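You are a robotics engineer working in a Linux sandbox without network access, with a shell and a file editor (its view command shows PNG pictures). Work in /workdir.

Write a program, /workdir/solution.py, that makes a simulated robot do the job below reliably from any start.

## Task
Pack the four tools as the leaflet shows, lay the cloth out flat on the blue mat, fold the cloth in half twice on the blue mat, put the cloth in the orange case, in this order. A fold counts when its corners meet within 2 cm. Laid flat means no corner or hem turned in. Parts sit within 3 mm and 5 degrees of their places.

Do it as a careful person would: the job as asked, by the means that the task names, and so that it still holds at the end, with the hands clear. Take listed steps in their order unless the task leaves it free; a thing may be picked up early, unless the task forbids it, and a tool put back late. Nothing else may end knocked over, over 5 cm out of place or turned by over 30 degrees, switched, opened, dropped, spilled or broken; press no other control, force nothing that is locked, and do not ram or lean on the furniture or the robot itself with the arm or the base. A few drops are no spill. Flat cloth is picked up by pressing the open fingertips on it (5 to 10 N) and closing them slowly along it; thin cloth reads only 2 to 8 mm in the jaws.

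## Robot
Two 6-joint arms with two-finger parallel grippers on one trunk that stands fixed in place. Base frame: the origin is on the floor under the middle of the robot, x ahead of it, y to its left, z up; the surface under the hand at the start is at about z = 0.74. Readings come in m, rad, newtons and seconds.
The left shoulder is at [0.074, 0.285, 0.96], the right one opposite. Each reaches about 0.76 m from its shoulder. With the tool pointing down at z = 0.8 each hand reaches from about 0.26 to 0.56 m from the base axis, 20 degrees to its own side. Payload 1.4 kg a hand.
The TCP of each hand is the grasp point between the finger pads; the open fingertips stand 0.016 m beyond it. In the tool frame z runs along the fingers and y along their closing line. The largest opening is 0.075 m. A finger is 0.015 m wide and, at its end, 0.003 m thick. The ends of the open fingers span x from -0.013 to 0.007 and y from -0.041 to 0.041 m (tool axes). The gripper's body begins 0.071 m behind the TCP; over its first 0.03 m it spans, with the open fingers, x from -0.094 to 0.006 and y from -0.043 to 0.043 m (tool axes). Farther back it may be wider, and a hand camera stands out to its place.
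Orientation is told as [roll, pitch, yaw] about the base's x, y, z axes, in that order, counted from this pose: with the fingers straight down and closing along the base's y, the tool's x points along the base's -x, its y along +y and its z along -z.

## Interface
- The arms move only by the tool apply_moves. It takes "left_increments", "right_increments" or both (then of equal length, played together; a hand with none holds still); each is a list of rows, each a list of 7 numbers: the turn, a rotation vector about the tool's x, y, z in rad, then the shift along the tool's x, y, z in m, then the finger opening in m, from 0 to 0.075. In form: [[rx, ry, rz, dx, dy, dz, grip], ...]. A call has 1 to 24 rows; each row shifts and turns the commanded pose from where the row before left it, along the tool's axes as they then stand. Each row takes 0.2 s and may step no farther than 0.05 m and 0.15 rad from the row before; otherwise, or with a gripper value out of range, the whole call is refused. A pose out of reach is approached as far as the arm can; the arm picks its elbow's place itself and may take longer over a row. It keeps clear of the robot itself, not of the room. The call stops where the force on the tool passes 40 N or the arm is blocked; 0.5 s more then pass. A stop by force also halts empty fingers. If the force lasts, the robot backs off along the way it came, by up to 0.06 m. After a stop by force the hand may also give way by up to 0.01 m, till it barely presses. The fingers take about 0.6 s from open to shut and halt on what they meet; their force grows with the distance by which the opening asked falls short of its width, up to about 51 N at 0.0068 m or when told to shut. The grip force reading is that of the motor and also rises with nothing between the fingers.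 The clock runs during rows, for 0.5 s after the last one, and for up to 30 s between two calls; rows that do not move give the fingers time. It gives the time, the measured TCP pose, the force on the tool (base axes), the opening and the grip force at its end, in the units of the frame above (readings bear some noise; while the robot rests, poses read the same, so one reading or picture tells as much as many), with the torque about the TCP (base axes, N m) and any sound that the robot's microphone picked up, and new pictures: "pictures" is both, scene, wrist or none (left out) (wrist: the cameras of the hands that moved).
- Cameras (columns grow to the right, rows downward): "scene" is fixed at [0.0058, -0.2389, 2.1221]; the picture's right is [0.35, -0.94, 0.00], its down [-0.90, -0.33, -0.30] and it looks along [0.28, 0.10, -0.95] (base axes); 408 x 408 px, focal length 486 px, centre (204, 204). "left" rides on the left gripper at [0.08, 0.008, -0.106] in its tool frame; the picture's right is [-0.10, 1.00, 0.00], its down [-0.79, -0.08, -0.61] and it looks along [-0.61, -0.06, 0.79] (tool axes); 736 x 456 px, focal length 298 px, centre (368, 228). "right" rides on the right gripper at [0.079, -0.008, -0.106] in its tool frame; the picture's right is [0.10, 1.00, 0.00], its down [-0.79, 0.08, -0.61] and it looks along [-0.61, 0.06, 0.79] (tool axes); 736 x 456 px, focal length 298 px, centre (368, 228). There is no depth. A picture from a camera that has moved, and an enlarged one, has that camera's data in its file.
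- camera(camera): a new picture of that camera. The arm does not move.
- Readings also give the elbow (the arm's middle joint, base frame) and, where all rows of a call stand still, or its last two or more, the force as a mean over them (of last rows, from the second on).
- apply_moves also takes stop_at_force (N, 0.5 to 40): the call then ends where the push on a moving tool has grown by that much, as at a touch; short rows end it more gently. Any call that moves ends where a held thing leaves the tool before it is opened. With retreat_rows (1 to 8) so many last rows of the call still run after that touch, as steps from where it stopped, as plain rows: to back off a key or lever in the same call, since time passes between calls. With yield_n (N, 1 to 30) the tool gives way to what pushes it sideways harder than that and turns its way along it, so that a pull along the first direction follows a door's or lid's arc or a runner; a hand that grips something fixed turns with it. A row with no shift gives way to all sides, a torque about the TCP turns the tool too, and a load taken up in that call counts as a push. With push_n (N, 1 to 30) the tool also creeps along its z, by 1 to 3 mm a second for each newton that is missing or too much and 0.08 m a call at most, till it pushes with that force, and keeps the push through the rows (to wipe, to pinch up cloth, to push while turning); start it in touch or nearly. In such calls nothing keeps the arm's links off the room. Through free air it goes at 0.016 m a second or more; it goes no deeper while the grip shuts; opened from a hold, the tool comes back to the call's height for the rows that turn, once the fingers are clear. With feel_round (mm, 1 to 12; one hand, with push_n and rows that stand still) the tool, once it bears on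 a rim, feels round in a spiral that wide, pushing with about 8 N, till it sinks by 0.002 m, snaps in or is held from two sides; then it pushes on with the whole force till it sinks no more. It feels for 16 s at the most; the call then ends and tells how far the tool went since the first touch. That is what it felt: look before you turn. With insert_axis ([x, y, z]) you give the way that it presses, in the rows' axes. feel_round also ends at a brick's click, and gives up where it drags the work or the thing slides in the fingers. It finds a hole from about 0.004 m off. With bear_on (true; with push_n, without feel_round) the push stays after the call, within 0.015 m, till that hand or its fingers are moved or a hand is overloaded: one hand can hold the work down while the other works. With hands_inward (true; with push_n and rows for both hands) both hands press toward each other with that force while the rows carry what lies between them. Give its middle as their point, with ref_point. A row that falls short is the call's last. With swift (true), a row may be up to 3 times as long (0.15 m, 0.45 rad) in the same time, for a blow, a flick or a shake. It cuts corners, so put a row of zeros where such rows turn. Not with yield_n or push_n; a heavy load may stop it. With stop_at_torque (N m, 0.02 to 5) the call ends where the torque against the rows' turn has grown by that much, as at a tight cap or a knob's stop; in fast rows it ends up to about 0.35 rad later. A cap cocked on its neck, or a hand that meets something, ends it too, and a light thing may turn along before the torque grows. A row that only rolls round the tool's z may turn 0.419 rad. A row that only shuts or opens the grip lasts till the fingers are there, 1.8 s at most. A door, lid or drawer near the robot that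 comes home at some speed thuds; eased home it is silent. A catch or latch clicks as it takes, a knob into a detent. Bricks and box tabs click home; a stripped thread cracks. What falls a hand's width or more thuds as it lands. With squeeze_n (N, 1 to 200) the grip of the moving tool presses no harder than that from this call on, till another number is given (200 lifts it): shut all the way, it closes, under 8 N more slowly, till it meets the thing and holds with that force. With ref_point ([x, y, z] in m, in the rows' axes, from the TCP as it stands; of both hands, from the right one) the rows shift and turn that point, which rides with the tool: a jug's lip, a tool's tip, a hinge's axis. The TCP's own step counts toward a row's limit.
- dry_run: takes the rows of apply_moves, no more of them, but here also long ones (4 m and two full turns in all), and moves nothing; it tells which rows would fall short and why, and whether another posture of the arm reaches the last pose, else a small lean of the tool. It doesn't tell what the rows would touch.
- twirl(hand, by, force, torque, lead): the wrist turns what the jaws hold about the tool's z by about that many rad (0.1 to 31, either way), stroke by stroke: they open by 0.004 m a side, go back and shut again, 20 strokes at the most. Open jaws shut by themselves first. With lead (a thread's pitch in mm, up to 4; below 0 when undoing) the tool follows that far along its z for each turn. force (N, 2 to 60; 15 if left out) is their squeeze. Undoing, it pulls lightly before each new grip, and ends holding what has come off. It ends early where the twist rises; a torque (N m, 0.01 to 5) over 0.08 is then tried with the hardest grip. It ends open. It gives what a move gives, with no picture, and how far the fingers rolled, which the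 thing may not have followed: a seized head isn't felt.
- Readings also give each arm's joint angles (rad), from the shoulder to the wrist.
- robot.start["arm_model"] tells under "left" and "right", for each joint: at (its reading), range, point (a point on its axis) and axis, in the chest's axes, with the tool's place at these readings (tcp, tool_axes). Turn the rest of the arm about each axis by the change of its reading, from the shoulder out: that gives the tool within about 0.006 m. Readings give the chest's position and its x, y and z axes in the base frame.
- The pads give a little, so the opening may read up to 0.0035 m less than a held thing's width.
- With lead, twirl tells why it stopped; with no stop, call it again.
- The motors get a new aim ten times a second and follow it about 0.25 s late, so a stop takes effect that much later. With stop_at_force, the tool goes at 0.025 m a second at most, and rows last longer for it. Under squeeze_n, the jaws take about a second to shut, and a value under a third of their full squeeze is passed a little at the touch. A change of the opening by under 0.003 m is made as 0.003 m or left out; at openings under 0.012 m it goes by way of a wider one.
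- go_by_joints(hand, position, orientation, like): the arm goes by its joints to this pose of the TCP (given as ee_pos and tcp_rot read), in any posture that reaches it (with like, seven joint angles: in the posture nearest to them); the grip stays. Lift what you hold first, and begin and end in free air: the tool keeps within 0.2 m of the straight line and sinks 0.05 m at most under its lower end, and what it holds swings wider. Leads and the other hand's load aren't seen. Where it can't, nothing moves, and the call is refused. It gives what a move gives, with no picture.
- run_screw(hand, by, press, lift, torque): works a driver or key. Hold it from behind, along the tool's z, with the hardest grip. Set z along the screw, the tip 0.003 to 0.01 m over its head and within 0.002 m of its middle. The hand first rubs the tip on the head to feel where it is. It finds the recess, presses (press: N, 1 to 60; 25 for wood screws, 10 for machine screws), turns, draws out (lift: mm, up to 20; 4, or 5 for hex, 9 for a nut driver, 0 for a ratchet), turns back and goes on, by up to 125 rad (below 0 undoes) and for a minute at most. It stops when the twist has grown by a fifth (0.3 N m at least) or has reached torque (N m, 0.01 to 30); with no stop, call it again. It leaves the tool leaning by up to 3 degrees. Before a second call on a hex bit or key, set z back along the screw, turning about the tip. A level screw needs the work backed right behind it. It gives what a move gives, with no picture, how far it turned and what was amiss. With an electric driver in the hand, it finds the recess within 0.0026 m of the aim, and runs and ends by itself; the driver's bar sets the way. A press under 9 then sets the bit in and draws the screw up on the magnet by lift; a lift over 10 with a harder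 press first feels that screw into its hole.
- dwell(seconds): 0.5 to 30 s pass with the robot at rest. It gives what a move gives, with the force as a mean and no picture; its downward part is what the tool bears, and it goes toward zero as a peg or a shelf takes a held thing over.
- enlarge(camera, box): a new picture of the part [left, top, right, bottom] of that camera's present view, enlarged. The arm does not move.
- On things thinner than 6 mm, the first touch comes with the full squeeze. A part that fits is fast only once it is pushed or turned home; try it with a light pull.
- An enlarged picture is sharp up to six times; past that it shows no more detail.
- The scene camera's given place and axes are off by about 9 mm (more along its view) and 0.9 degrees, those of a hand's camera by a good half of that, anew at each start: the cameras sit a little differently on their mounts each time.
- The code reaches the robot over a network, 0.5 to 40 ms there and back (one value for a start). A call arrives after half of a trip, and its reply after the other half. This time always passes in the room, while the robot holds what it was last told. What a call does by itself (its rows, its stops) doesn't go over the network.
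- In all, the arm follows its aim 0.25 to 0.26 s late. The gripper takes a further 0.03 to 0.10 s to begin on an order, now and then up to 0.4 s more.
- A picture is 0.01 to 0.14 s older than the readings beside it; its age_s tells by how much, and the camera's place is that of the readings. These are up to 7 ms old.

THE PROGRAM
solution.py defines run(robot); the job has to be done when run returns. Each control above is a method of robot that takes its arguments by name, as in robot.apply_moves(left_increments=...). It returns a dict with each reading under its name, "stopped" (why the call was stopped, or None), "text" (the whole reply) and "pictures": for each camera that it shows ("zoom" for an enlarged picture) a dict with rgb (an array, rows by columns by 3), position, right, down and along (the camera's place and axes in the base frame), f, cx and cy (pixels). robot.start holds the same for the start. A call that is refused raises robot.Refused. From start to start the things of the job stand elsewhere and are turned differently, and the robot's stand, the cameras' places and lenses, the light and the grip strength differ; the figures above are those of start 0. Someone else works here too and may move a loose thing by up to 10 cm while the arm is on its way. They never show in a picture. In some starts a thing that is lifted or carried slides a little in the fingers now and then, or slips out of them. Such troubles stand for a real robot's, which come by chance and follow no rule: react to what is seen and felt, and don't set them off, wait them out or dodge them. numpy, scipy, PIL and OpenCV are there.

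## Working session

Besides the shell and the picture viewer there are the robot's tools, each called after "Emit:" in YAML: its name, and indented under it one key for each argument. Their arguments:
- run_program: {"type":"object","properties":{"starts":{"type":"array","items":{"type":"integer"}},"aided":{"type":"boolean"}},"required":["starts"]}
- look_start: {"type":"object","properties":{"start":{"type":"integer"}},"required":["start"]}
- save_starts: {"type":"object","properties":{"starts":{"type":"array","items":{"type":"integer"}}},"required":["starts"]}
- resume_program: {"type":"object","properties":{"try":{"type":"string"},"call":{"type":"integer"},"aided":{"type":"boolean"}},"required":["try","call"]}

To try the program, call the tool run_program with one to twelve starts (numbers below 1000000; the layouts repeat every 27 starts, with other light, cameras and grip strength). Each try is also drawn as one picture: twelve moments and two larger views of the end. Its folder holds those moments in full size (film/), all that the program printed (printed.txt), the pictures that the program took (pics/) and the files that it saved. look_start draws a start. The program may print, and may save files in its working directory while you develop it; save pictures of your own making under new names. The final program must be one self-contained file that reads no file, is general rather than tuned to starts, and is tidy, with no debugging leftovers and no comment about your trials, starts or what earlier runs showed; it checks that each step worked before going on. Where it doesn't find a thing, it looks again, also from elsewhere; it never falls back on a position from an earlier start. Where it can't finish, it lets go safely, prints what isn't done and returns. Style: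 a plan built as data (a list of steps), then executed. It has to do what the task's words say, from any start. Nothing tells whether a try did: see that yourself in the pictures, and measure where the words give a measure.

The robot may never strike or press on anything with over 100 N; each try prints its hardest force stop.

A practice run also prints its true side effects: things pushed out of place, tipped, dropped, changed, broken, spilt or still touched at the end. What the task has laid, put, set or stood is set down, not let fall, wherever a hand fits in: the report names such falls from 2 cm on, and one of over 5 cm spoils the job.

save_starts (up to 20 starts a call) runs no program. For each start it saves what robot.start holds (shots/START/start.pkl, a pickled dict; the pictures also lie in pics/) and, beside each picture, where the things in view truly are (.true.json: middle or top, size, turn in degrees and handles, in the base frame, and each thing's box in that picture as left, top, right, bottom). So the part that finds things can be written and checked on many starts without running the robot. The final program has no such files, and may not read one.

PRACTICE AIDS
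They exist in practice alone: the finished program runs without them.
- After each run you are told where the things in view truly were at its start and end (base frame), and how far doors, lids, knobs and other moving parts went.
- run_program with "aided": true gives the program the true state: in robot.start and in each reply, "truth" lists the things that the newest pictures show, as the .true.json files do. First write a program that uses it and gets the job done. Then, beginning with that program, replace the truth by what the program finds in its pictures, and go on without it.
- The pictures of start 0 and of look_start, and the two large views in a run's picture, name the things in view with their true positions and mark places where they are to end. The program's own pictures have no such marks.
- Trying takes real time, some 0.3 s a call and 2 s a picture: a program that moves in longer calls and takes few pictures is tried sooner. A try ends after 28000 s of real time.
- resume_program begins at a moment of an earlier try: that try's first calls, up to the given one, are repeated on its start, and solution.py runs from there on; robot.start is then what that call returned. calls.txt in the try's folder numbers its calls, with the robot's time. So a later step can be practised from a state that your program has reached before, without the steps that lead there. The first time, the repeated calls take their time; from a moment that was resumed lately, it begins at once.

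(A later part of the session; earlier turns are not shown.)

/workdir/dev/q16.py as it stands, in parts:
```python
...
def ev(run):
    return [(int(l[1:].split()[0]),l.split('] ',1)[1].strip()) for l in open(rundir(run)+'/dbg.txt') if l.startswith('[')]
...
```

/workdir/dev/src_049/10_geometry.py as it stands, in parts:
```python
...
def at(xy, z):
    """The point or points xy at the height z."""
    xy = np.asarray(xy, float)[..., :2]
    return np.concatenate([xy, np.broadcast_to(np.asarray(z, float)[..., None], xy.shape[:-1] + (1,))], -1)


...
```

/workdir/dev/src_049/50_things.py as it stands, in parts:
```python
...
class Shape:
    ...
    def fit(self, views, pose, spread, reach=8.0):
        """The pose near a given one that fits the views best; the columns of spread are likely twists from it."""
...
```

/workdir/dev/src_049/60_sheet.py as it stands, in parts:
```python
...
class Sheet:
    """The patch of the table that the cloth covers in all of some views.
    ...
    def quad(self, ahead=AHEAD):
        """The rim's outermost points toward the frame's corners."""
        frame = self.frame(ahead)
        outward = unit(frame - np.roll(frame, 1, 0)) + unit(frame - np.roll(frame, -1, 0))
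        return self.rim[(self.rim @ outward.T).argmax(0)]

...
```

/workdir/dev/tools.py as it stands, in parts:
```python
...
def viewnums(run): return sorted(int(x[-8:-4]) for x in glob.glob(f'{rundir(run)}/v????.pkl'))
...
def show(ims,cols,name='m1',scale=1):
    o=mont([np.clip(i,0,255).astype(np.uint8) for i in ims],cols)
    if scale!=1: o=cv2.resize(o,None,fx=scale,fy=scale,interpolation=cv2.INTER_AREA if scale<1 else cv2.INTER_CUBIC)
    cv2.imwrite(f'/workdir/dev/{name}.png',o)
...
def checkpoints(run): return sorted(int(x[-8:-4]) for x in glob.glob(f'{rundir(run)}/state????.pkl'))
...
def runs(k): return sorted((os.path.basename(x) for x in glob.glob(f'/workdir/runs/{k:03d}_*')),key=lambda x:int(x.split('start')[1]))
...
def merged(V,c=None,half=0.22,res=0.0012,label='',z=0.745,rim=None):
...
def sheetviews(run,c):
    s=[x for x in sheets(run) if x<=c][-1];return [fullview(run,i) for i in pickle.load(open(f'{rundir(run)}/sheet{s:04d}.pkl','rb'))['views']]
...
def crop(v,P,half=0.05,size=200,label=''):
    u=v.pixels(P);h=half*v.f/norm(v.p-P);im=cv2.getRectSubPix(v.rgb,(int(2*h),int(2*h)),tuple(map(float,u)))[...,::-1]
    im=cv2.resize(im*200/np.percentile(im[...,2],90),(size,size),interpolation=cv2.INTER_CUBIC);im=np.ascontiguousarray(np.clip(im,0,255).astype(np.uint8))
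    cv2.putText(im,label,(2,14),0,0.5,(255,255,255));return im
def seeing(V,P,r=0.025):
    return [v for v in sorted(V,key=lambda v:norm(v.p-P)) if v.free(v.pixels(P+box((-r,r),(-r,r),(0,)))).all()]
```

```bash
cd /workdir/dev && cat q18.py q19.py q21.py | cut -c1-260; python q18.py 49; python q19.py 49; python q21.py 49
```

```text
from q16 import *
def fold1(r):
    E=ev(r)
    for i,(n,l) in enumerate(E):
        if not l.startswith('cloth flat'): continue
        j=next((k for k in range(i,len(E)) if E[k][1].startswith(('cloth once','cloth failed'))),None)
        if j is None: continue
        F=cornersof(l);far=F[:,0]>F[:,0].mean();left=F[:,1]>F[:,1].mean();idx=lambda f,s:int(np.flatnonzero((far==f)&(left==s))[0])
        o=''
        for _,x in E[i+1:j+1]:
            if x.startswith('PINCH'): o+=' pin '+' '.join(re.findall(r"\((0\.\d+)",x))
            if x.startswith(('cloth hung','cloth laid','cloth once')):
                C=cornersof(x);o+=' '+x[6:10]
                for s in (False,True):
                    d=C[idx(True,s)]-C[idx(False,s)]
                    o+=' [%d %d %d]'%(-d[:2]@SL,d[:2]@left_of(SL),-d[2])
                if 'hung' in x: o+=' z'+str((C[:,2].min()-742).astype(int))
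        print(r[:3],r[-3:],o)
if __name__=='__main__':
  for k in sys.argv[1:]:
    for r in runs(int(k)):
        try: fold1(r)
        except Exception as e: print(r,e)
from q16 import *
def fold2(r):
    E=ev(r)
    for i,(n,l) in enumerate(E):
        if not l.startswith('cloth flat'): continue
        F=cornersof(l);far=F[:,0]>F[:,0].mean();left=F[:,1]>F[:,1].mean();idx=lambda f,s:int(np.flatnonzero((far==f)&(left==s))[0])
        order=[idx(True,False),idx(False,False),idx(False,True),idx(True,True)] # bottom..top
        k=next((k for k in range(i,len(E)) if E[k][1].startswith(('cloth once','cloth failed'))),None)
        if k is None or 'failed' in E[k][1]: continue
        j=next((j for j in range(k+1,len(E)) if E[j][1].startswith(('cloth stowed','cloth failed','cloth flat'))),len(E)-1)
        o=''
        for _,x in E[k+1:j+1]:
            if x.startswith('shut'): o+=' '+re.findall(r"\((0\.\d+)",x)[0][1:]
            if x.startswith('beneath'): o+=' b'+x.split()[1]
            if x.startswith(('cloth hung','cloth laid','cloth twice')):
                C=cornersof(x)[order];d=C-C.mean(0)
                o+='\n      '+x[6:10]+' out %s left %s z %s gap %d'%((-d[:,:2]@SPINEWARD).round().astype(int),(d[:,:2]@left_of(SPINEWARD)).round().astype(int),(C[:,2]-743).astype(int),gaps(C,2))
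            if x.startswith('sides') and 'twic' in o and 'sides' not in o: o+=' '+x.split('] 0.')[0]+'] '+x.split('] ')[3][:6]
        print(r[:3],r[-3:],o)
if __name__=='__main__':
  for k in sys.argv[1:]:
    for r in runs(int(k)): fold2(r)
from q16 import *
def stages(r):
    E=ev(r)
    for i,(n,l) in enumerate(E):
        if not l.startswith('cloth flat'): continue
        F=cornersof(l);far=F[:,0]>F[:,0].mean();left=F[:,1]>F[:,1].mean();idx=lambda f,s:int(np.flatnonzero((far==f)&(left==s))[0])
        k=next((k for k in range(i,len(E)) if E[k][1].startswith(('cloth once','cloth failed'))),None)
        if k is None or 'failed' in E[k][1]: continue
        j=next((j for j in range(k+1,len(E)) if E[j][1].startswith(('cloth twice','cloth failed','cloth flat'))),len(E)-1)
        o='';ax=SL
        for _,x in E[k:j+1]:
            if x.startswith('cloth'):
                C=cornersof(x);t=x.split()[1]
                if t=='hung': ax=left_of(SPINEWARD)
                o+=' '+t[:4]+str([int((C[idx(False,s)]-C[idx(True,s)])[:2]@ax) for s in (False,True)]).replace(' ','')
        print(r[:3],r[-3:],o)
if __name__=='__main__':
  for k in sys.argv[1:]:
    for r in runs(int(k)):
        try: stages(r)
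        except Exception as e: pass
049 201  pin 0.0019 0.0019 hung [-13 0 0] [-20 19 8] z41 laid [-2 0 3] [14 22 16] once [-1 0 3] [14 22 16]
049 202  pin 0.0018 0.0018 hung [14 14 9] [-4 10 10] z49 laid [9 8 -11] [14 6 -11] once [11 9 -11] [14 5 -11]
049 204  pin 0.0019 0.0019 hung [-2 -16 9] [0 0 -1] z41 laid [-7 -12 0] [-2 0 1] once [-7 -12 0] [-2 0 0]
049 205  pin 0.002 0.002 hung [-24 23 -16] [-16 12 7] z41 laid [-24 24 4] [0 10 12] once [-24 24 6] [0 11 12]
049 208  pin 0.0019 0.0024 hung [-18 -10 2] [-10 -8 -7] z39 laid [0 -9 11] [1 -3 0] once [0 -9 11] [1 -3 0]
049 210  pin 0.0017 0.0023 hung [-7 -4 1] [-19 -13 -6] z38 laid [-6 -5 4] [0 -6 0] once [-6 -5 4] [0 -6 0]
049 211  pin 0.0018 0.0018 hung [0 -2 -1] [-7 0 9] z43 laid [-6 -4 -2] [7 3 6] once [-6 -4 -2] [6 4 6]
049 201  .006 b0.04 .0066
      hung out [-11 -16  24   3] left [-5  1 11 -6] z [37 42 64 37] gap 47
      laid out [  3  -1 -11   9] left [-6 -2 16 -8] z [ 0  0 19  1] gap 35
      twic out [  3  -2 -10   9] left [-5  0 12 -7] z [ 0  0 16  0] gap 31 sides [143 114 162 152] [-3 16 -3 -4] [ 5  4 16  7] 0.23 [
049 202  .005 b0.0 .0043
      hung out [-23  -5   8  19] left [ -1  20  -4 -15] z [39 34 54 41] gap 44
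      laid out [  1 -12   2  10] left [-13  34  -2 -19] z [0 4 1 1] gap 57
      twic out [  0 -12   2  10] left [-11  34  -4 -19] z [0 4 1 4] gap 57 sides [138 149 115 146] [-2 -2  6 -2] [ 5 13  1  5] 0.213 
049 204  .0058 b1.0
049 205  .0026 b0.11 .0032
      hung out [ -5 -37  30  11] left [  6  13  -2 -18] z [53 49 48 40] gap 68
      laid out [-11  -5   6   9] left [  9   8  -3 -14] z [ 2 -1 14  1] gap 31
      twic out [-11  -5   6   9] left [  9   8  -3 -14] z [ 2 -1 14  2] gap 31 sides [143 140 135 152] [-2 -4  2 -2] [ 4 12  1  5] 0.234 
049 208  .0026 b0.28 .0036
      hung out [ -5 -15  23  -3] left [-12  14   4  -7] z [38 49 42 39] gap 40
      laid out [  1 -13   8   4] left [ -1  17 -11  -5] z [0 0 0 0] gap 35
      twic out [  0 -14   9   5] left [ -1  16 -10  -5] z [0 0 2 0] gap 35 sides [150 118 152 151] [ 1  4 -4 -1] [ 9  5 15  4] 0.237 
049 210  .0029 b0.38 .0101
      hung out [-11 -13  17   6] left [-11   0  12  -1] z [36 42 39 38] gap 36
      laid out [-1 -7  3  5] left [-10  -6  11   4] z [1 0 2 0] gap 21
      twic out [-1 -7  3  5] left [-9 -6 10  5] z [1 0 1 0] gap 19 sides [141 152 144 162] [-3  0  2 -6] [5 7 3 8] 0.256 
049 211  .007 b0.13 .0069
      hung out [-31 -19  32  17] left [-11   9   8  -6] z [40 44 54 43] gap 66
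      laid out [ 5 -7 -2  4] left [-9  6  7 -4] z [ 0  0 14 10] gap 22
      twic out [ 5 -7 -1  3] left [-9  6  6 -4] z [ 0  0 13 10] gap 21 sides [141 146 123 144] [-3 -5  3  0] [ 5 20  5  5] 0.228 
049 201  once[-1,14] bare[-1,14] bare[-1,14] edge[-2,15] pinc[4,20] hung[6,17] laid[4,23] twic[5,19]
049 202  once[11,14] edge[15,16] pinc[18,18] hung[21,10] laid[47,16] twic[45,15]
049 204  once[-7,-2] bare[-4,-2] bare[-1,-1] edge[-17,-20] fail[-17,-20]
049 205  once[-24,0] bare[-22,2] bare[-21,3] edge[-25,6] pinc[-6,8] hung[7,15] laid[-1,11] twic[-1,11]
049 208  once[0,1] bare[0,0] bare[1,0] edge[4,-1] pinc[15,1] hung[25,11] laid[18,-5] twic[16,-5]
049 210  once[-6,0] bare[-5,-1] bare[-3,-2] edge[0,-3] pinc[3,0] hung[10,13] laid[4,6] twic[2,5]
049 211  once[-6,6] bare[-9,6] edge[-4,7] pinc[5,10] hung[19,13] laid[14,10] twic[14,10]
```

```bash
cd /workdir/dev && cat src/60_sheet.py; sed -n 36,100p src/40_rig.py
```

```text
# ------------------------------------------------------- the cloth's outline

CLOTH = 0.308
AHEAD = np.array([1.0, 0.0])


class Corner:
    """A convex point of the cloth's outline; its flaw is below one if it looks like a free corner."""

    def __init__(self, sheet, index):
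        self.index, self.point = index, sheet.rim[index]
        self.stretches = [sheet.stretch(index, way) for way in (1, -1)]
        self.lengths = [norm(stretch[-1] - stretch[0]) for stretch in self.stretches]
        self.inward = unit(sum(unit(sheet.walk(index, way, 0.03)[-1] - self.point) for way in (1, -1)))
        fits = [self.fitted([sheet.walk(index, way, reach)[3:] for way in (1, -1)]) for reach in (0.045, 0.08)]
        self.flaw, self.angle, self.apex = min(fits, key=lambda fit: fit[0])

    def fitted(self, arms):
        ways = np.array([unit(arm[len(arm) // 2:].mean(0) - arm[:len(arm) // 2].mean(0)) for arm in arms])
        angle = np.arccos(np.clip(ways[0] @ ways[1], -1, 1))
        gaps = [normal @ (arm.mean(0) - self.point) for normal, arm in zip(left_of(ways), arms)]
        apex = self.point + np.linalg.lstsq(left_of(ways), gaps, rcond=0.1)[0]
        bluntness = (self.point - apex) @ self.inward
        flaws = (angle - np.pi / 2) / 0.4, max(bluntness - 0.003, 0) / 0.008, max(0.06 - min(self.lengths), 0) / 0.03
        return np.linalg.norm(flaws), angle, apex


class Sheet:
    """The patch of the table that the cloth covers in all of some views.

    Its area is told as a share of the whole cloth's, and its rim runs anticlockwise.
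    """

    CELL, RIM_STEP = 0.0015, 0.002
    ORIGIN, CELLS = np.array([0.15, -0.62]), (920, 420)

    def __init__(self, views, level=MAT_Z + 0.002):
        rows, columns = np.indices(self.CELLS)
        grid = at(self.ORIGIN + self.CELL * np.dstack([columns, rows]), level)
        cloth, self.bare = np.zeros(self.CELLS, bool), np.zeros(self.CELLS, bool)
        for view in views:
            pixels = view.pixels(grid)
            inside = ((pixels > 1) & (pixels < view.size - 2)).all(-1)
            pixels = pixels[inside]
            free, yellow = view.free(pixels), is_cloth(view.rgb)
            cloth[inside] |= free & (view.sample(yellow, pixels) > 0.5)
            self.bare[inside] |= free & (view.sample(~yellow & ~is_yellowish(view.rgb), pixels) > 0.5)
        found = patches(grown(grown(cloth & ~self.bare, -1), 1), 0.002 / self.CELL ** 2)
        if not found:
            raise Trouble("the cloth is not in view")
        self.views, self.mask = views, ndimage.binary_fill_holes(found[0])
        self.area = self.mask.sum() * (self.CELL / CLOTH) ** 2
        inside, outside = (cv2.distanceTransform(m.astype(np.uint8), cv2.DIST_L2, 5) for m in (self.mask, ~self.mask))
        self.depths = (inside - outside) * self.CELL
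        self.hidden = self.spots(grown(self.mask, 3) & grown(~cloth & ~self.bare & ~self.mask, -1))
        rim = ndimage.gaussian_filter1d(outline(self.mask)[0][::-1] * self.CELL + self.ORIGIN, 1.2, 0, mode="wrap")
        run = np.r_[0, np.cumsum(norm(np.diff(rim, axis=0)))]
        self.rim = np.array([np.interp(np.arange(0, run[-1], self.RIM_STEP), run, x) for x in rim.T]).T
        self.middle = self.spots(self.mask).mean(0)
        DBG.dump("sheet", dict(rim=self.rim, views=[getattr(v, "n", 0) for v in views], hidden=self.hidden))  #dbg

    def spots(self, mask):
        return self.ORIGIN + self.CELL * np.argwhere(mask)[:, ::-1]

    def depth(self, points):
        """How far points lie inside the rim."""
        cells = (np.asarray(points) - self.ORIGIN) / self.CELL
        return ndimage.map_coordinates(self.depths, [cells[..., 1], cells[..., 0]], order=1, mode="nearest")

    def walk(self, index, way, length):
        return self.rim[(index + way * np.arange(int(length / self.RIM_STEP))) % len(self.rim)]

    def stretch(self, index, way):
        """The rim from a point on, for as long as it runs straight."""
        points = self.walk(index, way, 1.25 * CLOTH)
        offsets = points - points[0]
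        chords = unit(offsets)
        strays = np.abs(np.tril(left_of(chords) @ offsets.T)).max(1)
        bent = np.flatnonzero(strays > 0.008 + 0.03 * norm(offsets))
        if not len(bent):
            return points
        last = np.abs(offsets[:bent[0]] @ left_of(chords[bent[0]])).argmax()
        return points[:max(last, bent[0] - 20, 2) + 1]

    def corners(self):
        back, ahead = (unit(np.roll(self.rim, k, 0) - self.rim) for k in (9, -9))
        turn = np.arctan2((left_of(-back) * ahead).sum(1), (-back * ahead).sum(1))
        peaks = (turn == ndimage.maximum_filter1d(turn, 21, mode="wrap")) & (turn > 0.6)
        return [Corner(self, index) for index in np.flatnonzero(peaks)]

    def footing(self, pose, width, reach):
        """The least shift that puts a hand's open fingertips wholly on the cloth, or as much so as may be."""
        ends = carried(box((-0.007, 0.007), (-width / 2 - 0.0015, width / 2 + 0.0015), (TIP,)), *pose)[:, :2]
        shifts = box(*[np.arange(-reach, reach + 1e-6, 0.002)] * 2, (0,))[:, :2]
        depth = self.depth(ends + shifts[:, None]).min(1)
        return shifts[(norm(shifts) + 6 * np.maximum(0.006 - depth, 0)).argmin()]

    def frame(self, ahead=AHEAD):
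        """The corners of the least rectangle around the rim, anticlockwise from the near right one, facing ahead."""
        points = cv2.boxPoints(cv2.minAreaRect((self.rim * 1000).astype(np.float32))) / 1000.0
        offsets = points - points.mean(0)
        return points[np.argsort(wrap(bearing(offsets) - bearing(ahead)))]

    def quad(self, ahead=AHEAD):
        """The rim's outermost points toward the frame's corners."""
        frame = self.frame(ahead)
        outward = unit(frame - np.roll(frame, 1, 0)) + unit(frame - np.roll(frame, -1, 0))
        return self.rim[(self.rim @ outward.T).argmax(0)]

    def square(self, ahead=AHEAD):
        """Where the lines meet that run along the middle parts of the four sides; curled corners do not shift them."""
        frame, lines = self.frame(ahead), []
        for start, end in zip(frame, np.roll(frame, -1, 0)):
            way = unit(end - start)
            run, depth = (self.rim - start) @ way, (self.rim - start) @ left_of(way)
            near = (np.abs(run / norm(end - start) - 0.5) < 0.36) & (depth < 0.04)
            run, depth, weights = run[near], depth[near], None
            for _ in range(3):
                slope, offset = np.polyfit(run, depth, 1, w=weights)
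                weights = 1 / (1 + np.maximum(depth - slope * run - offset, 0) / 0.002)
            normal = left_of(way + slope * left_of(way))
            lines.append(np.r_[normal, normal @ (start + offset * left_of(way))])
        return np.array([np.linalg.solve(pair[:, :2], pair[:, 2]) for pair in np.stack([np.roll(lines, 1, 0), lines], 1)])

    def side_middle(self, ahead, side):
        """The rim's point halfway along the right, far, left or near side (0 to 3), and the way inward from it."""
        start, end = np.roll(self.square(ahead), -side, 0)[:2]
        middle, inward = (start + end) / 2, left_of(unit(end - start))
        return middle - self.depth([middle + 0.01 * inward])[0] * inward + 0.01 * inward, inward

    def sides(self, ahead=AHEAD):
        """The lengths of the quad's right, far, left and near side, and how far the rim caves in and bulges at each."""
        quad = self.quad(ahead)
        depths = self.depth(np.linspace(quad, np.roll(quad, -1, 0), 21, axis=1)[:, 2:-2])
        DBG.log("sides", *[np.round(x * 1000).astype(int) for x in (norm(np.roll(quad, -1, 0) - quad), -depths.min(1), depths.max(1))], round(self.area, 3), np.round(self.middle, 3))  #dbg
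        return norm(np.roll(quad, -1, 0) - quad), -depths.min(1), depths.max(1)

    def trimmed(self, views, least):
        """The outline that more views leave, which must keep a least share of its area."""
        sheet = Sheet(self.views + views)
        DBG.log("trimmed", round(sheet.area / self.area, 3))  #dbg
        if sheet.area < least * self.area:
            raise Trouble("the cloth has been moved")
        return sheet


        last = min(map(int, re.findall(r"row (\d+)", notes)), default=24)
        for hand, way in ways.items():
            arm = self.arms[hand]
            (p0, R0, _), (p, R, arm.grip) = way[:max(last, 1) + 1][-2:]
            short = re.search(r"short by ([\d.]+) m", shortfalls.get(hand, ""))
            share = min(float(short[1]) / (norm(p - p0) + 1e-9), 1) if short else 0
            arm.command = arm.reading if reply["stopped"] else (p + share * (p0 - p), R @ exp_rot(share * log_rot(R.T @ R0)))
            arm.adrift |= bool(notes.strip())
        self.jammed, self.bumped = "other arm" in notes, "outside" in notes or "force" in notes
        return not notes.strip()

    def follow(self, tracks, rest=0, **options):
        """Follow lists of (reading position, reading axes, opening), one list a hand; tell whether all of it ran."""
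        tracks = {hand: track + track[-1:] * rest for hand, track in tracks.items()}
        return all(self.play({hand: track[first:first + 24] for hand, track in tracks.items()}, **options)
                   for first in range(0, len(next(iter(tracks.values()))), 24))

    def recover(self):
        """After a call that was cut short, in free air: part jammed arms, and tell the robot where its aim is taken to be."""
        if self.jammed:
            self.follow({hand: [(arm.command[0] + [0.0, 0.02 * SIDE[hand], 0.008], arm.command[1], arm.grip)]
                         for hand, arm in self.arms.items()})
        for hand, arm in self.arms.items():
            if arm.adrift:
                p, R = arm.command
                with contextlib.suppress(Trouble):
                    self.take_in(self.call("go_by_joints", hand=hand, position=p.tolist(), like=arm.angles,
                                           orientation=Rotation.from_matrix(R @ DOWN).as_euler("xyz").tolist()))
                    arm.adrift = False

    def trace(self, stops, step=0.035, rows=1, **options):
        """Take hands straight from stop to stop; each maps a hand to its true (position, axes, opening or None)."""
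        tracks = {hand: [] for hand in stops[0]}
        last = {hand: (*self.arms[hand].command, self.arms[hand].grip) for hand in tracks}
        for stop in stops:
            ways, count = {}, rows
            for hand, (p, R, grip) in stop.items():
                before, q = last[hand], self.arms[hand].joints_for(np.asarray(p, float), R)
                if joint_room(q) < -0.02:
                    raise Trouble("a pose is out of the %s arm's reach" % hand)
                last[hand] = (*forward(hand, q)[:2], before[2] if grip is None else grip)
                shift, turn = last[hand][0] - before[0], log_rot(before[1].T @ last[hand][1])
                ways[hand] = before, shift, turn, last[hand][2] - before[2]
                count = max(count, int(np.ceil(max(norm(shift) / step, norm(turn) / 0.14))))
            for hand, ((p, R, grip), shift, turn, widening) in ways.items():
                tracks[hand] += [(p + u * shift, R @ exp_rot(u * turn), grip + u * widening)
                                 for u in np.linspace(0, 1, count + 1)[1:]]
        return self.follow(tracks, **options)

    def go(self, hand, p, R, grip=None, **options):
        return self.trace([{hand: (p, R, grip)}], **options)

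    def set_grip(self, hand, grip, rows=1, **options):
        arm = self.arms[hand]
        return self.follow({hand: [(*arm.command, width) for width in np.linspace(arm.grip, grip, rows + 1)[1:]]},
                           **options)

    def nudge(self, hand, shift, rows):
        """Shift a hand's command, which keeps the offset at which the soft arm follows it."""
        arm = self.arms[hand]
        return self.follow({hand: [(arm.command[0] + share * shift, arm.command[1], arm.grip)
                                   for share in np.linspace(0, 1, rows + 1)[1:]]}, rest=1)

    def settle(self, poses, within=0.0008, tries=4):
        """Correct the commands till the hands truly rest at their poses."""
```

```bash
cd /workdir/dev && cat > q23.py <<'E'
from q16 import *
ims=[]
for r in runs(int(sys.argv[1])):
    E=ev(r);C=checkpoints(r);row=[]
    for tag in ('FLAT','cloth once','cloth twice'):
        n=next((int(n) for n,l in E if l.startswith(tag)),None)
        if n is None: continue
        c=min(C,key=lambda c:abs(c-n-0.5))
        V=sheetviews(r,c);t=V[-1].d['truth']['cloth']
        S=Sheet(V);h=0.21 if tag!='cloth twice' else 0.13
        row.append(merged(V,c=S.middle,half=h,res=h/160,label=f'{r[-3:]} {tag[-5:]}')[:320,:320])
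    if len(row)==3: ims+=row
show(ims,6)
E
cat q16.py | head -20; python q23.py 49
```

```text
from q9 import *
def ev(run):
    return [(int(l[1:].split()[0]),l.split('] ',1)[1].strip()) for l in open(rundir(run)+'/dbg.txt') if l.startswith('[')]
SL=SLANT
if __name__=='__main__':
  for r in runs(int(sys.argv[1])):
    E=ev(r)
    for i,(n,l) in enumerate(E):
        if l!='FLAT': continue
        j=next((k for k in range(i,len(E)) if E[k][1].startswith(('cloth once','cloth failed'))),None)
        if j is None: continue
        C=cornersof(E[i+1][1]);pin=[x for _,x in E[i:j] if x.startswith('PINCH')]
        print(r[-3:],n,'flat z',(C[:,2]-743).astype(int).tolist(),'len',norm(np.roll(C,-1,0)-C).astype(int).tolist(),E[i-1][1][6:].split('] 0')[0][:70],[x for _,x in E[i:j] if x.startswith('shut')][0][5:].replace("'",'').replace('.0,',',').replace('.0]',']'))
        for _,x in E[i+2:j+1]:
            if x.startswith(('cloth laid','cloth once')):
                C=cornersof(x);u=C[:,:2]@left_of(SL);o=np.argsort(u);s=''
                for a,b in (o[:2],o[2:]):
                    a,b=(a,b) if C[a,:2]@SL<C[b,:2]@SL else (b,a);d=C[b]-C[a];s+=' | along %d across %d z %d %d'%(d[:2]@SL,d[:2]@left_of(SL),C[a,2]-743,C[b,2]-743)
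                print('    ',x[6:10],s,E[j+2][1] if 'once' in x and j+2<len(E) else '')
```

View /workdir/dev/m1.png

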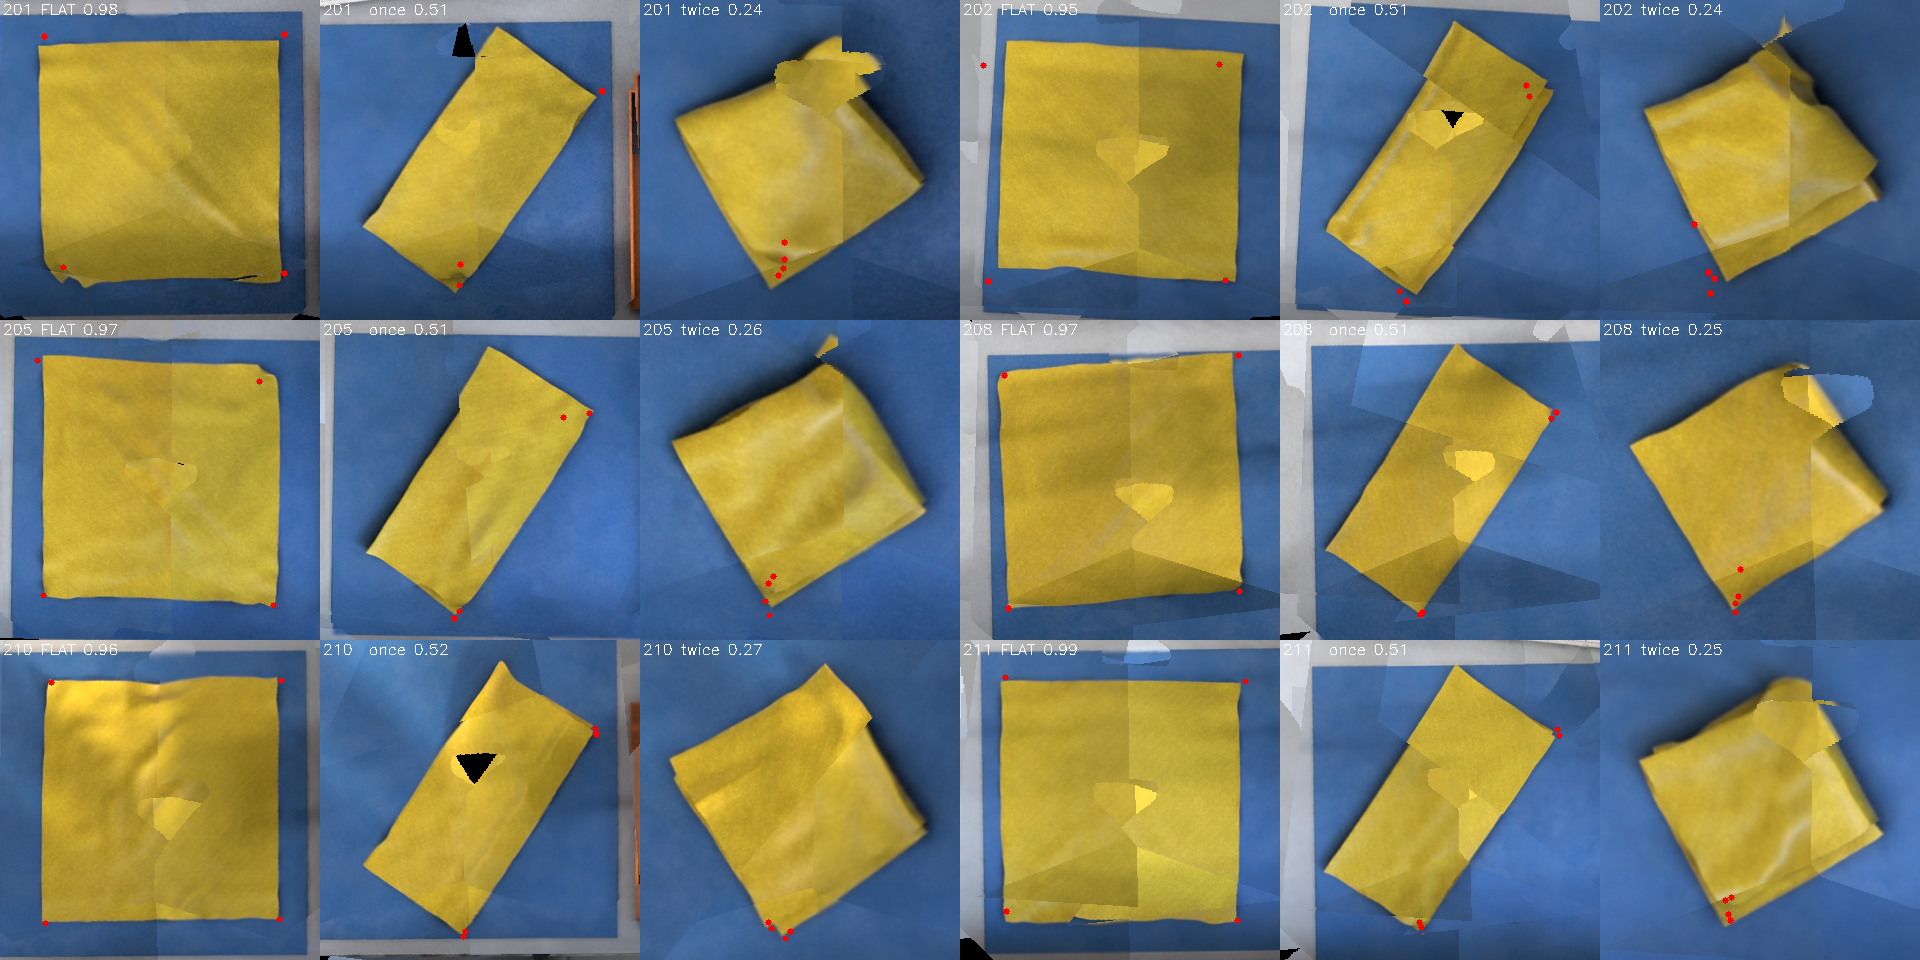

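```bash
cd /workdir/dev && which gcc cc g++ clang tcc; python -c "import numba" ; python -c "import mujoco"; ls ../runs | cut -d_ -f1 | sort | uniq -c | tr '\n' ' '; python q21.py 42 43 44 45 46 48 | cut -c1-170; python q19.py 43 44 45 46 48 | grep -v "hung\|laid" | cut -c1-120 | paste - - | cut -c1-170
```

```text
      1 002       1 004       1 005       3 006       1 007       3 008       2 009       6 010       6 011       6 012       1 013       1 014       1 015       1 016       1 017       1 018       1 019       1 020      12 021       1 022       1 023       1 024      12 025      12 026       1 027       1 028       1 029       1 030       1 031       1 032       1 033       1 034       1 035       1 036       1 037       1 038       1 039       1 040       1 041       1 042       4 043       1 044       4 045      12 046      12 047      12 048      12 049 048 110  once[-5,-1] bare[-3,0] edge[0,1] pinc[1,4] hung[-2,18] laid[-1,6] twic[-1,6]
048 111  once[-2,-5] bare[-2,-4] edge[1,-7] pinc[3,-1] hung[6,0] laid[0,0] twic[0,1]
048 114  once[0,-22] bare[0,-23] edge[3,-22] pinc[5,-18] hung[7,-18] laid[2,-16] twic[2,-15]
048 117  once[-2,13] bare[-2,12] edge[-1,15] bare[-1,16] edge[-2,19] pinc[2,20] hung[8,45] laid[16,62] twic[17,56]
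048 120  once[-9,-3] bare[-9,-6] edge[-30,-29] bare[-29,-26] edge[-45,-27] bare[-44,-27] edge[-50,-27] pinc[-65,-25] hung[-149,-56] laid[-150,-86] twic[-150,-86]
048 121  once[0,-2] bare[1,-2] edge[2,-1] pinc[4,1] hung[8,12] laid[8,17] twic[8,16]
048 125  once[8,-5] bare[10,-4] edge[8,-3] pinc[12,0] hung[20,4] laid[26,-7] twic[26,-7]
048 127  once[-8,-23] bare[-3,-24] edge[-23,-28] bare[-22,-30] edge[-34,-28] pinc[-35,-29] fail[60,16]
048 129  once[1,-2] bare[2,0] edge[2,2] pinc[3,3] hung[10,4] laid[5,1] twic[5,1]
048 130  once[-15,-4] bare[-15,-1] edge[-27,-10] bare[-28,-7] edge[-46,-22] bare[-49,-23] edge[-76,-31] pinc[-88,-35] hung[-202,-59] laid[-223,-89] twic[-227,-90]which: no gcc in (/usr/local/sbin:/usr/local/bin:/usr/sbin:/usr/bin:/sbin:/bin)
which: no cc in (/usr/local/sbin:/usr/local/bin:/usr/sbin:/usr/bin:/sbin:/bin)
which: no g++ in (/usr/local/sbin:/usr/local/bin:/usr/sbin:/usr/bin:/sbin:/bin)
which: no clang in (/usr/local/sbin:/usr/local/bin:/usr/sbin:/usr/bin:/sbin:/bin)
which: no tcc in (/usr/local/sbin:/usr/local/bin:/usr/sbin:/usr/bin:/sbin:/bin)
Traceback (most recent call last):
  File "<string>", line 1, in <module>
    import numba
ModuleNotFoundError: No module named 'numba'
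Traceback (most recent call last):
  File "/workdir/dev/q19.py", line 22, in <module>
    for r in runs(int(k)): fold2(r)
                           ~~~~~^^^
  File "/workdir/dev/q19.py", line 3, in fold2
    E=ev(r)
  File "/workdir/dev/q16.py", line 3, in ev
    return [(int(l[1:].split()[0]),l.split('] ',1)[1].strip()) for l in open(rundir(run)+'/dbg.txt') if l.startswith('[')]
                                                                        ~~~~^^^^^^^^^^^^^^^^^^^^^^^^
FileNotFoundError: [Errno 2] No such file or directory: '/workdir/runs/044_start24/dbg.txt'
```

```bash
cd /workdir/dev && python q19.py 48 | cut -c1-130; python - <<'E'
from q16 import *
ims=[]
for r in ['049_start202','049_start205','049_start208','049_start211']:
    E=ev(r);n0=next(n for n,l in E if l.startswith('cloth once'));n1=next(n for n,l in E if l.startswith('cloth twice'))
    p=[n for n,l in E if l.startswith('cloth pinched') and n>n0][0]
    vs=[n for n in viewnums(r) if p<n<=p+2]
    ims+=[fit(np.clip(raw(r,n)[20:420,130:610]*1.3,0,255).astype(np.uint8),480,400) for n in vs]
show(ims,4)
E
```

```text
048 110  .0082 b0.26 .0055
      hung out [-15 -17  19  13] left [  3   0   8 -11] z [45 43 43 40] gap 37
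      laid out [ 0 -1  1  0] left [ 4  3  0 -7] z [0 0 1 0] gap 11
      twic out [ 1 -1  0  1] left [ 4  3  0 -7] z [0 0 1 0] gap 10 sides [135 161 145 153] [ 1  0  9 -4] [3 6 6 9] 0.244 
048 111  .0059 b0.49 .0048
      hung out [ -5 -10  12   2] left [-3  4  0  0] z [40 45 42 41] gap 22
      laid out [-2 -6  5  3] left [-3 -4  4  4] z [3 1 4 2] gap 13
      twic out [-2 -6  5  3] left [-3 -4  4  3] z [2 0 5 2] gap 14 sides [141 145 142 153] [-4  8 -2 -2] [ 8 14  4  4] 0.242 
048 114  .0058 b0.22 .0026
      hung out [ -8 -14   8  14] left [-15  -7   2  20] z [37 40 41 58] gap 46
      laid out [  5   1   9 -15] left [-15 -12   6  22] z [ 6  0  8 10] gap 42
      twic out [  5   1   8 -15] left [-15 -12   6  21] z [ 6  0  7 11] gap 41 sides [135 154 142 159] [-2  2  4 -3] [4 7 3 9] 0.2
048 117  .0031 b0.42 .0027 b0.77 .0065
      hung out [-19 -19  44  -7] left [  7  15  12 -34] z [37 43 58 53] gap 68
      laid out [ -2   6   6 -11] left [ 11  28  12 -50] z [ 0  0 14  0] gap 79
      twic out [ -1   6   6 -11] left [ 12  30   7 -49] z [ 0  0 14  0] gap 80 sides [119 137 160 149] [-1  6 -3  1] [ 6  7 32  9]
048 120  .0019 b1.0 .0081 b1.0 .0063 b0.8 .0081
      hung out [-45  14  32  -2] left [ 88 -61 -42  15] z [ 0 97 26  0] gap 187
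      laid out [ -6 -45  24  27] left [ 88 -63 -55  31] z [ 0  0  0 13] gap 156
      twic out [ -6 -45  24  27] left [ 88 -63 -55  31] z [ 0  1  0 12] gap 156 sides [166 163 124 200] [-5  3 -1 -1] [12 18  5 20
048 121  .0045 b0.29 .0045
      hung out [-12 -18  18  13] left [-4  5  5 -7] z [37 33 41 41] gap 36
      laid out [-2  0  5 -4] left [ -2   7   6 -11] z [ 3  0 17  7] gap 21
      twic out [-2  0  5 -3] left [ -2   7   6 -11] z [ 3  0 17  6] gap 21 sides [135 150 152 148] [-3  6 -3 -4] [ 5  3 11  7] 0.2
048 125  .0035 b0.18 .0046
      hung out [-5 -9  8  6] left [-10  10   3  -2] z [38 40 41 33] gap 21
      laid out [-5 -6  5  6] left [-8 18 -9 -1] z [ 0 -1  0  0] gap 29
      twic out [-5 -6  5  6] left [-8 18 -9 -1] z [ 0 -1  0  0] gap 29 sides [143 151 144 143] [-3  0 -3 -2] [5 6 7 4] 0.243 
048 127  .007 b1.0 .0066 b0.81 .0
048 129  .006 b0.04 .007
      hung out [-10 -11  14   8] left [-5  5  2 -2] z [39 43 44 39] gap 25
      laid out [ 1 -3  2  1] left [-1  4  0 -2] z [1 0 4 3] gap 7
      twic out [ 1 -4  1  1] left [-2  4  0 -2] z [1 0 4 3] gap 7 sides [137 162 150 149] [-2  3  7 -2] [3 4 4 5] 0.241 
048 130  .0069 b1.0 .0018 b1.0 .0102 b0.82 .0096
      hung out [-8  7  7 -7] left [128 -74 -57   3] z [-2 65 53  0] gap 213
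      laid out [  4 -30 -12  37] left [145 -78 -78  11] z [21  0  0  1] gap 227
      twic out [  4 -31 -13  39] left [147 -80 -79  11] z [20  0  0  2] gap 230 sides [153 166 142 232] [-4 -3 -2  3] [ 6  8 13 42
```

View /workdir/dev/m1.png

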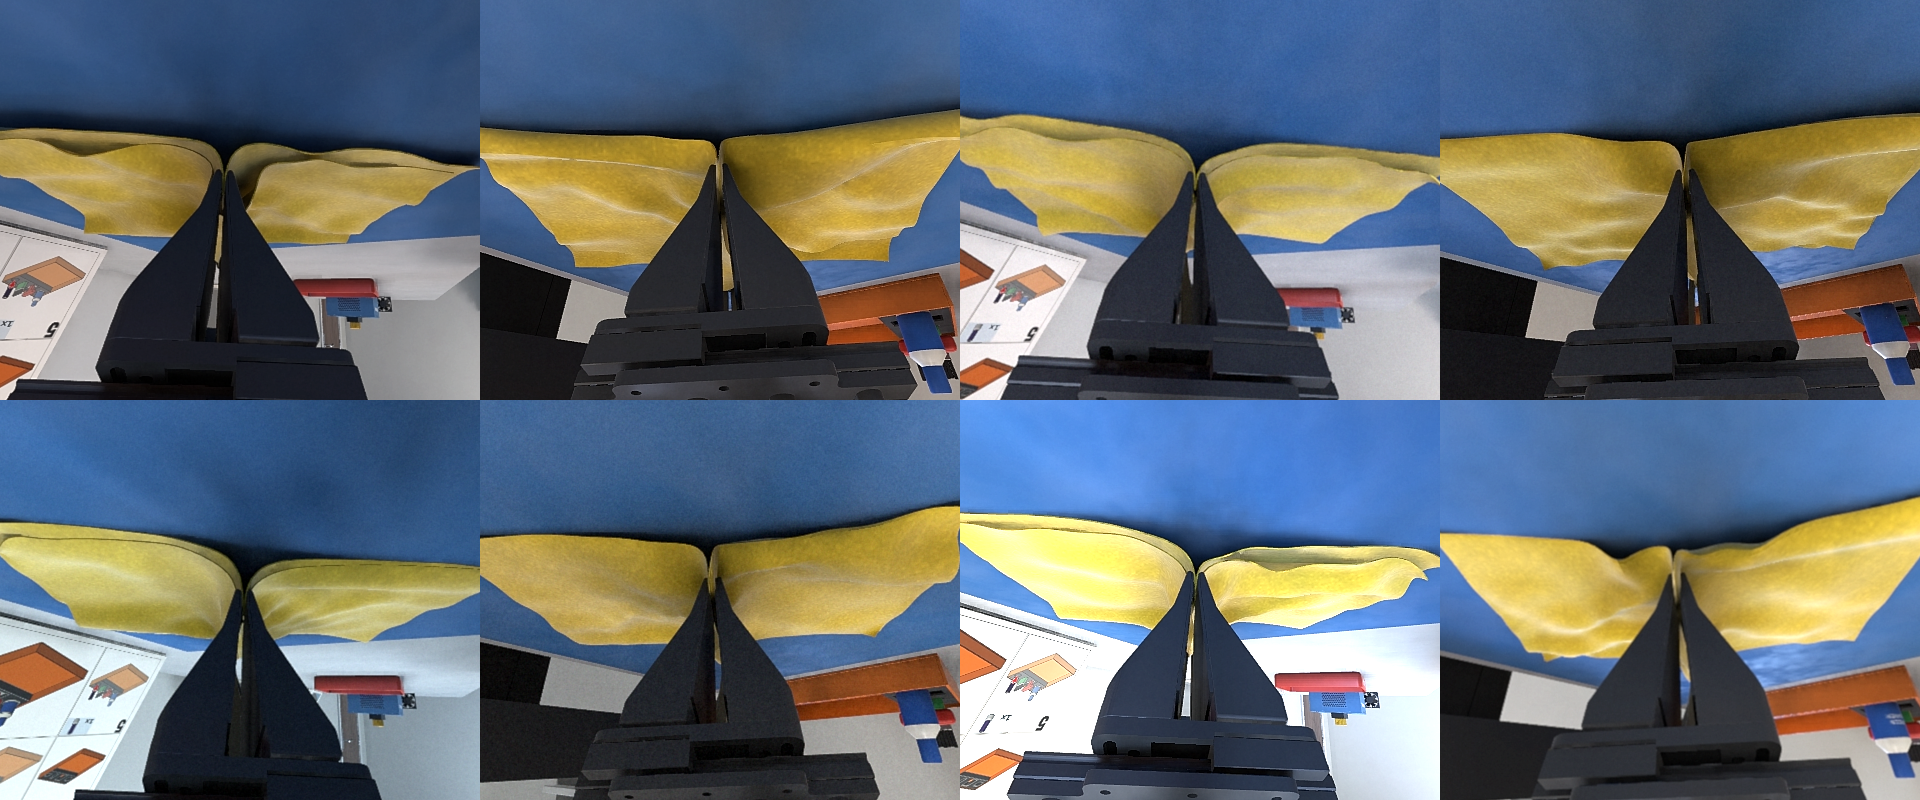

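```bash
cd /workdir/dev && cat > q24.py <<'E'
from q16 import *
def seqrow(r,a,n=8,res=0.0017):
    ims=[];E=ev(r)
    for c in [c for c in checkpoints(r) if c>=a][:n]:
        V=sheetviews(r,c);im=merged(V,half=0.205,res=res,label=f'{r[-3:]}@{c}')[:240,:240]
        nx=next((l for m,l in E if m>=c and l.startswith(('slide','edge [','FLAT','PINCH'))),'')
        cv2.putText(im,nx[:22],(2,234),0,0.4,(255,255,255),1);ims.append(im)
    return ims+[ims[0]*0]*(n-len(ims))
if __name__=='__main__':
    ims=[]
    for s in sys.argv[1:]:
        r,a=s.split(':');ims+=seqrow(r.replace('_','_start'),int(a))
    show(ims,8)
E
python q24.py 049_201:322 049_204:339 049_205:284 049_206:356 049_207:289 049_202:393
```

```text
(no output)
```

View /workdir/dev/m1.png

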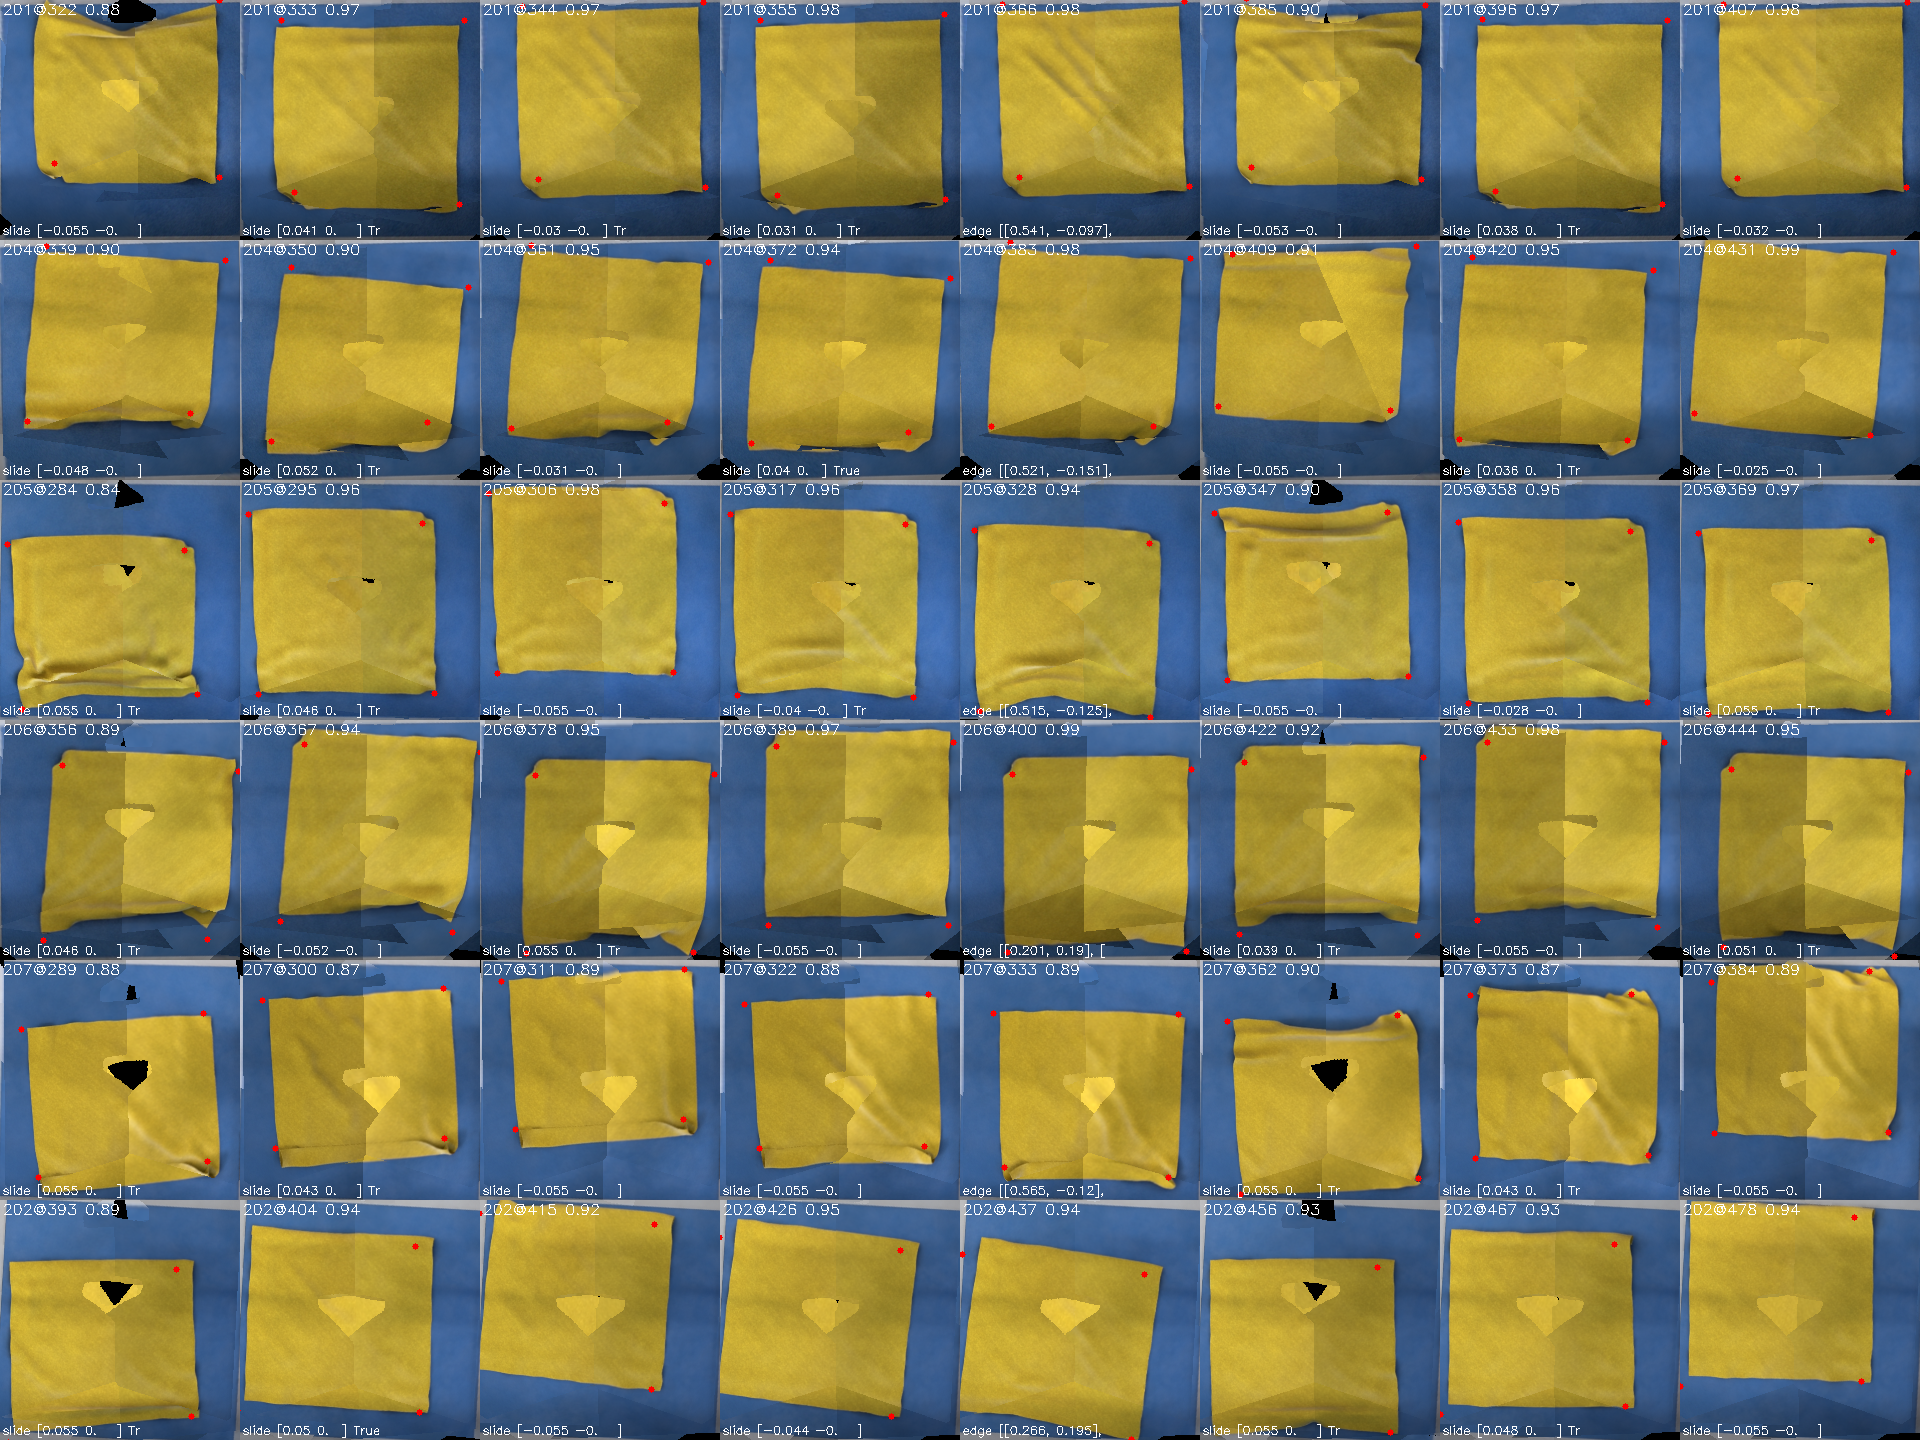

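```bash
cd /workdir/dev && cat > q25.py <<'E'
from q16 import *
def kink(r,cs,which):
    ims=[]
    for c in cs:
        V=sheetviews(r,c);S=Sheet(V);P=at(S.quad()[which],0.745)
        for v in seeing(V,P,0.015)[:2]: ims.append(crop(v,P,0.04,240,f'{r[-3:]}@{c}'))
    return (ims+[ims[0]*0]*8)[:8]
ims=kink('049_start201',[322,344,366,396],3)+kink('049_start205',[284,295,328,369],1)+kink('049_start206',[356,378,400,444],2)+kink('049_start204',[361,383,420,431],0)+kink('049_start207',[373,384,406,457],1)
show(ims,8)
E
python q25.py
```

```text
(no output)
```

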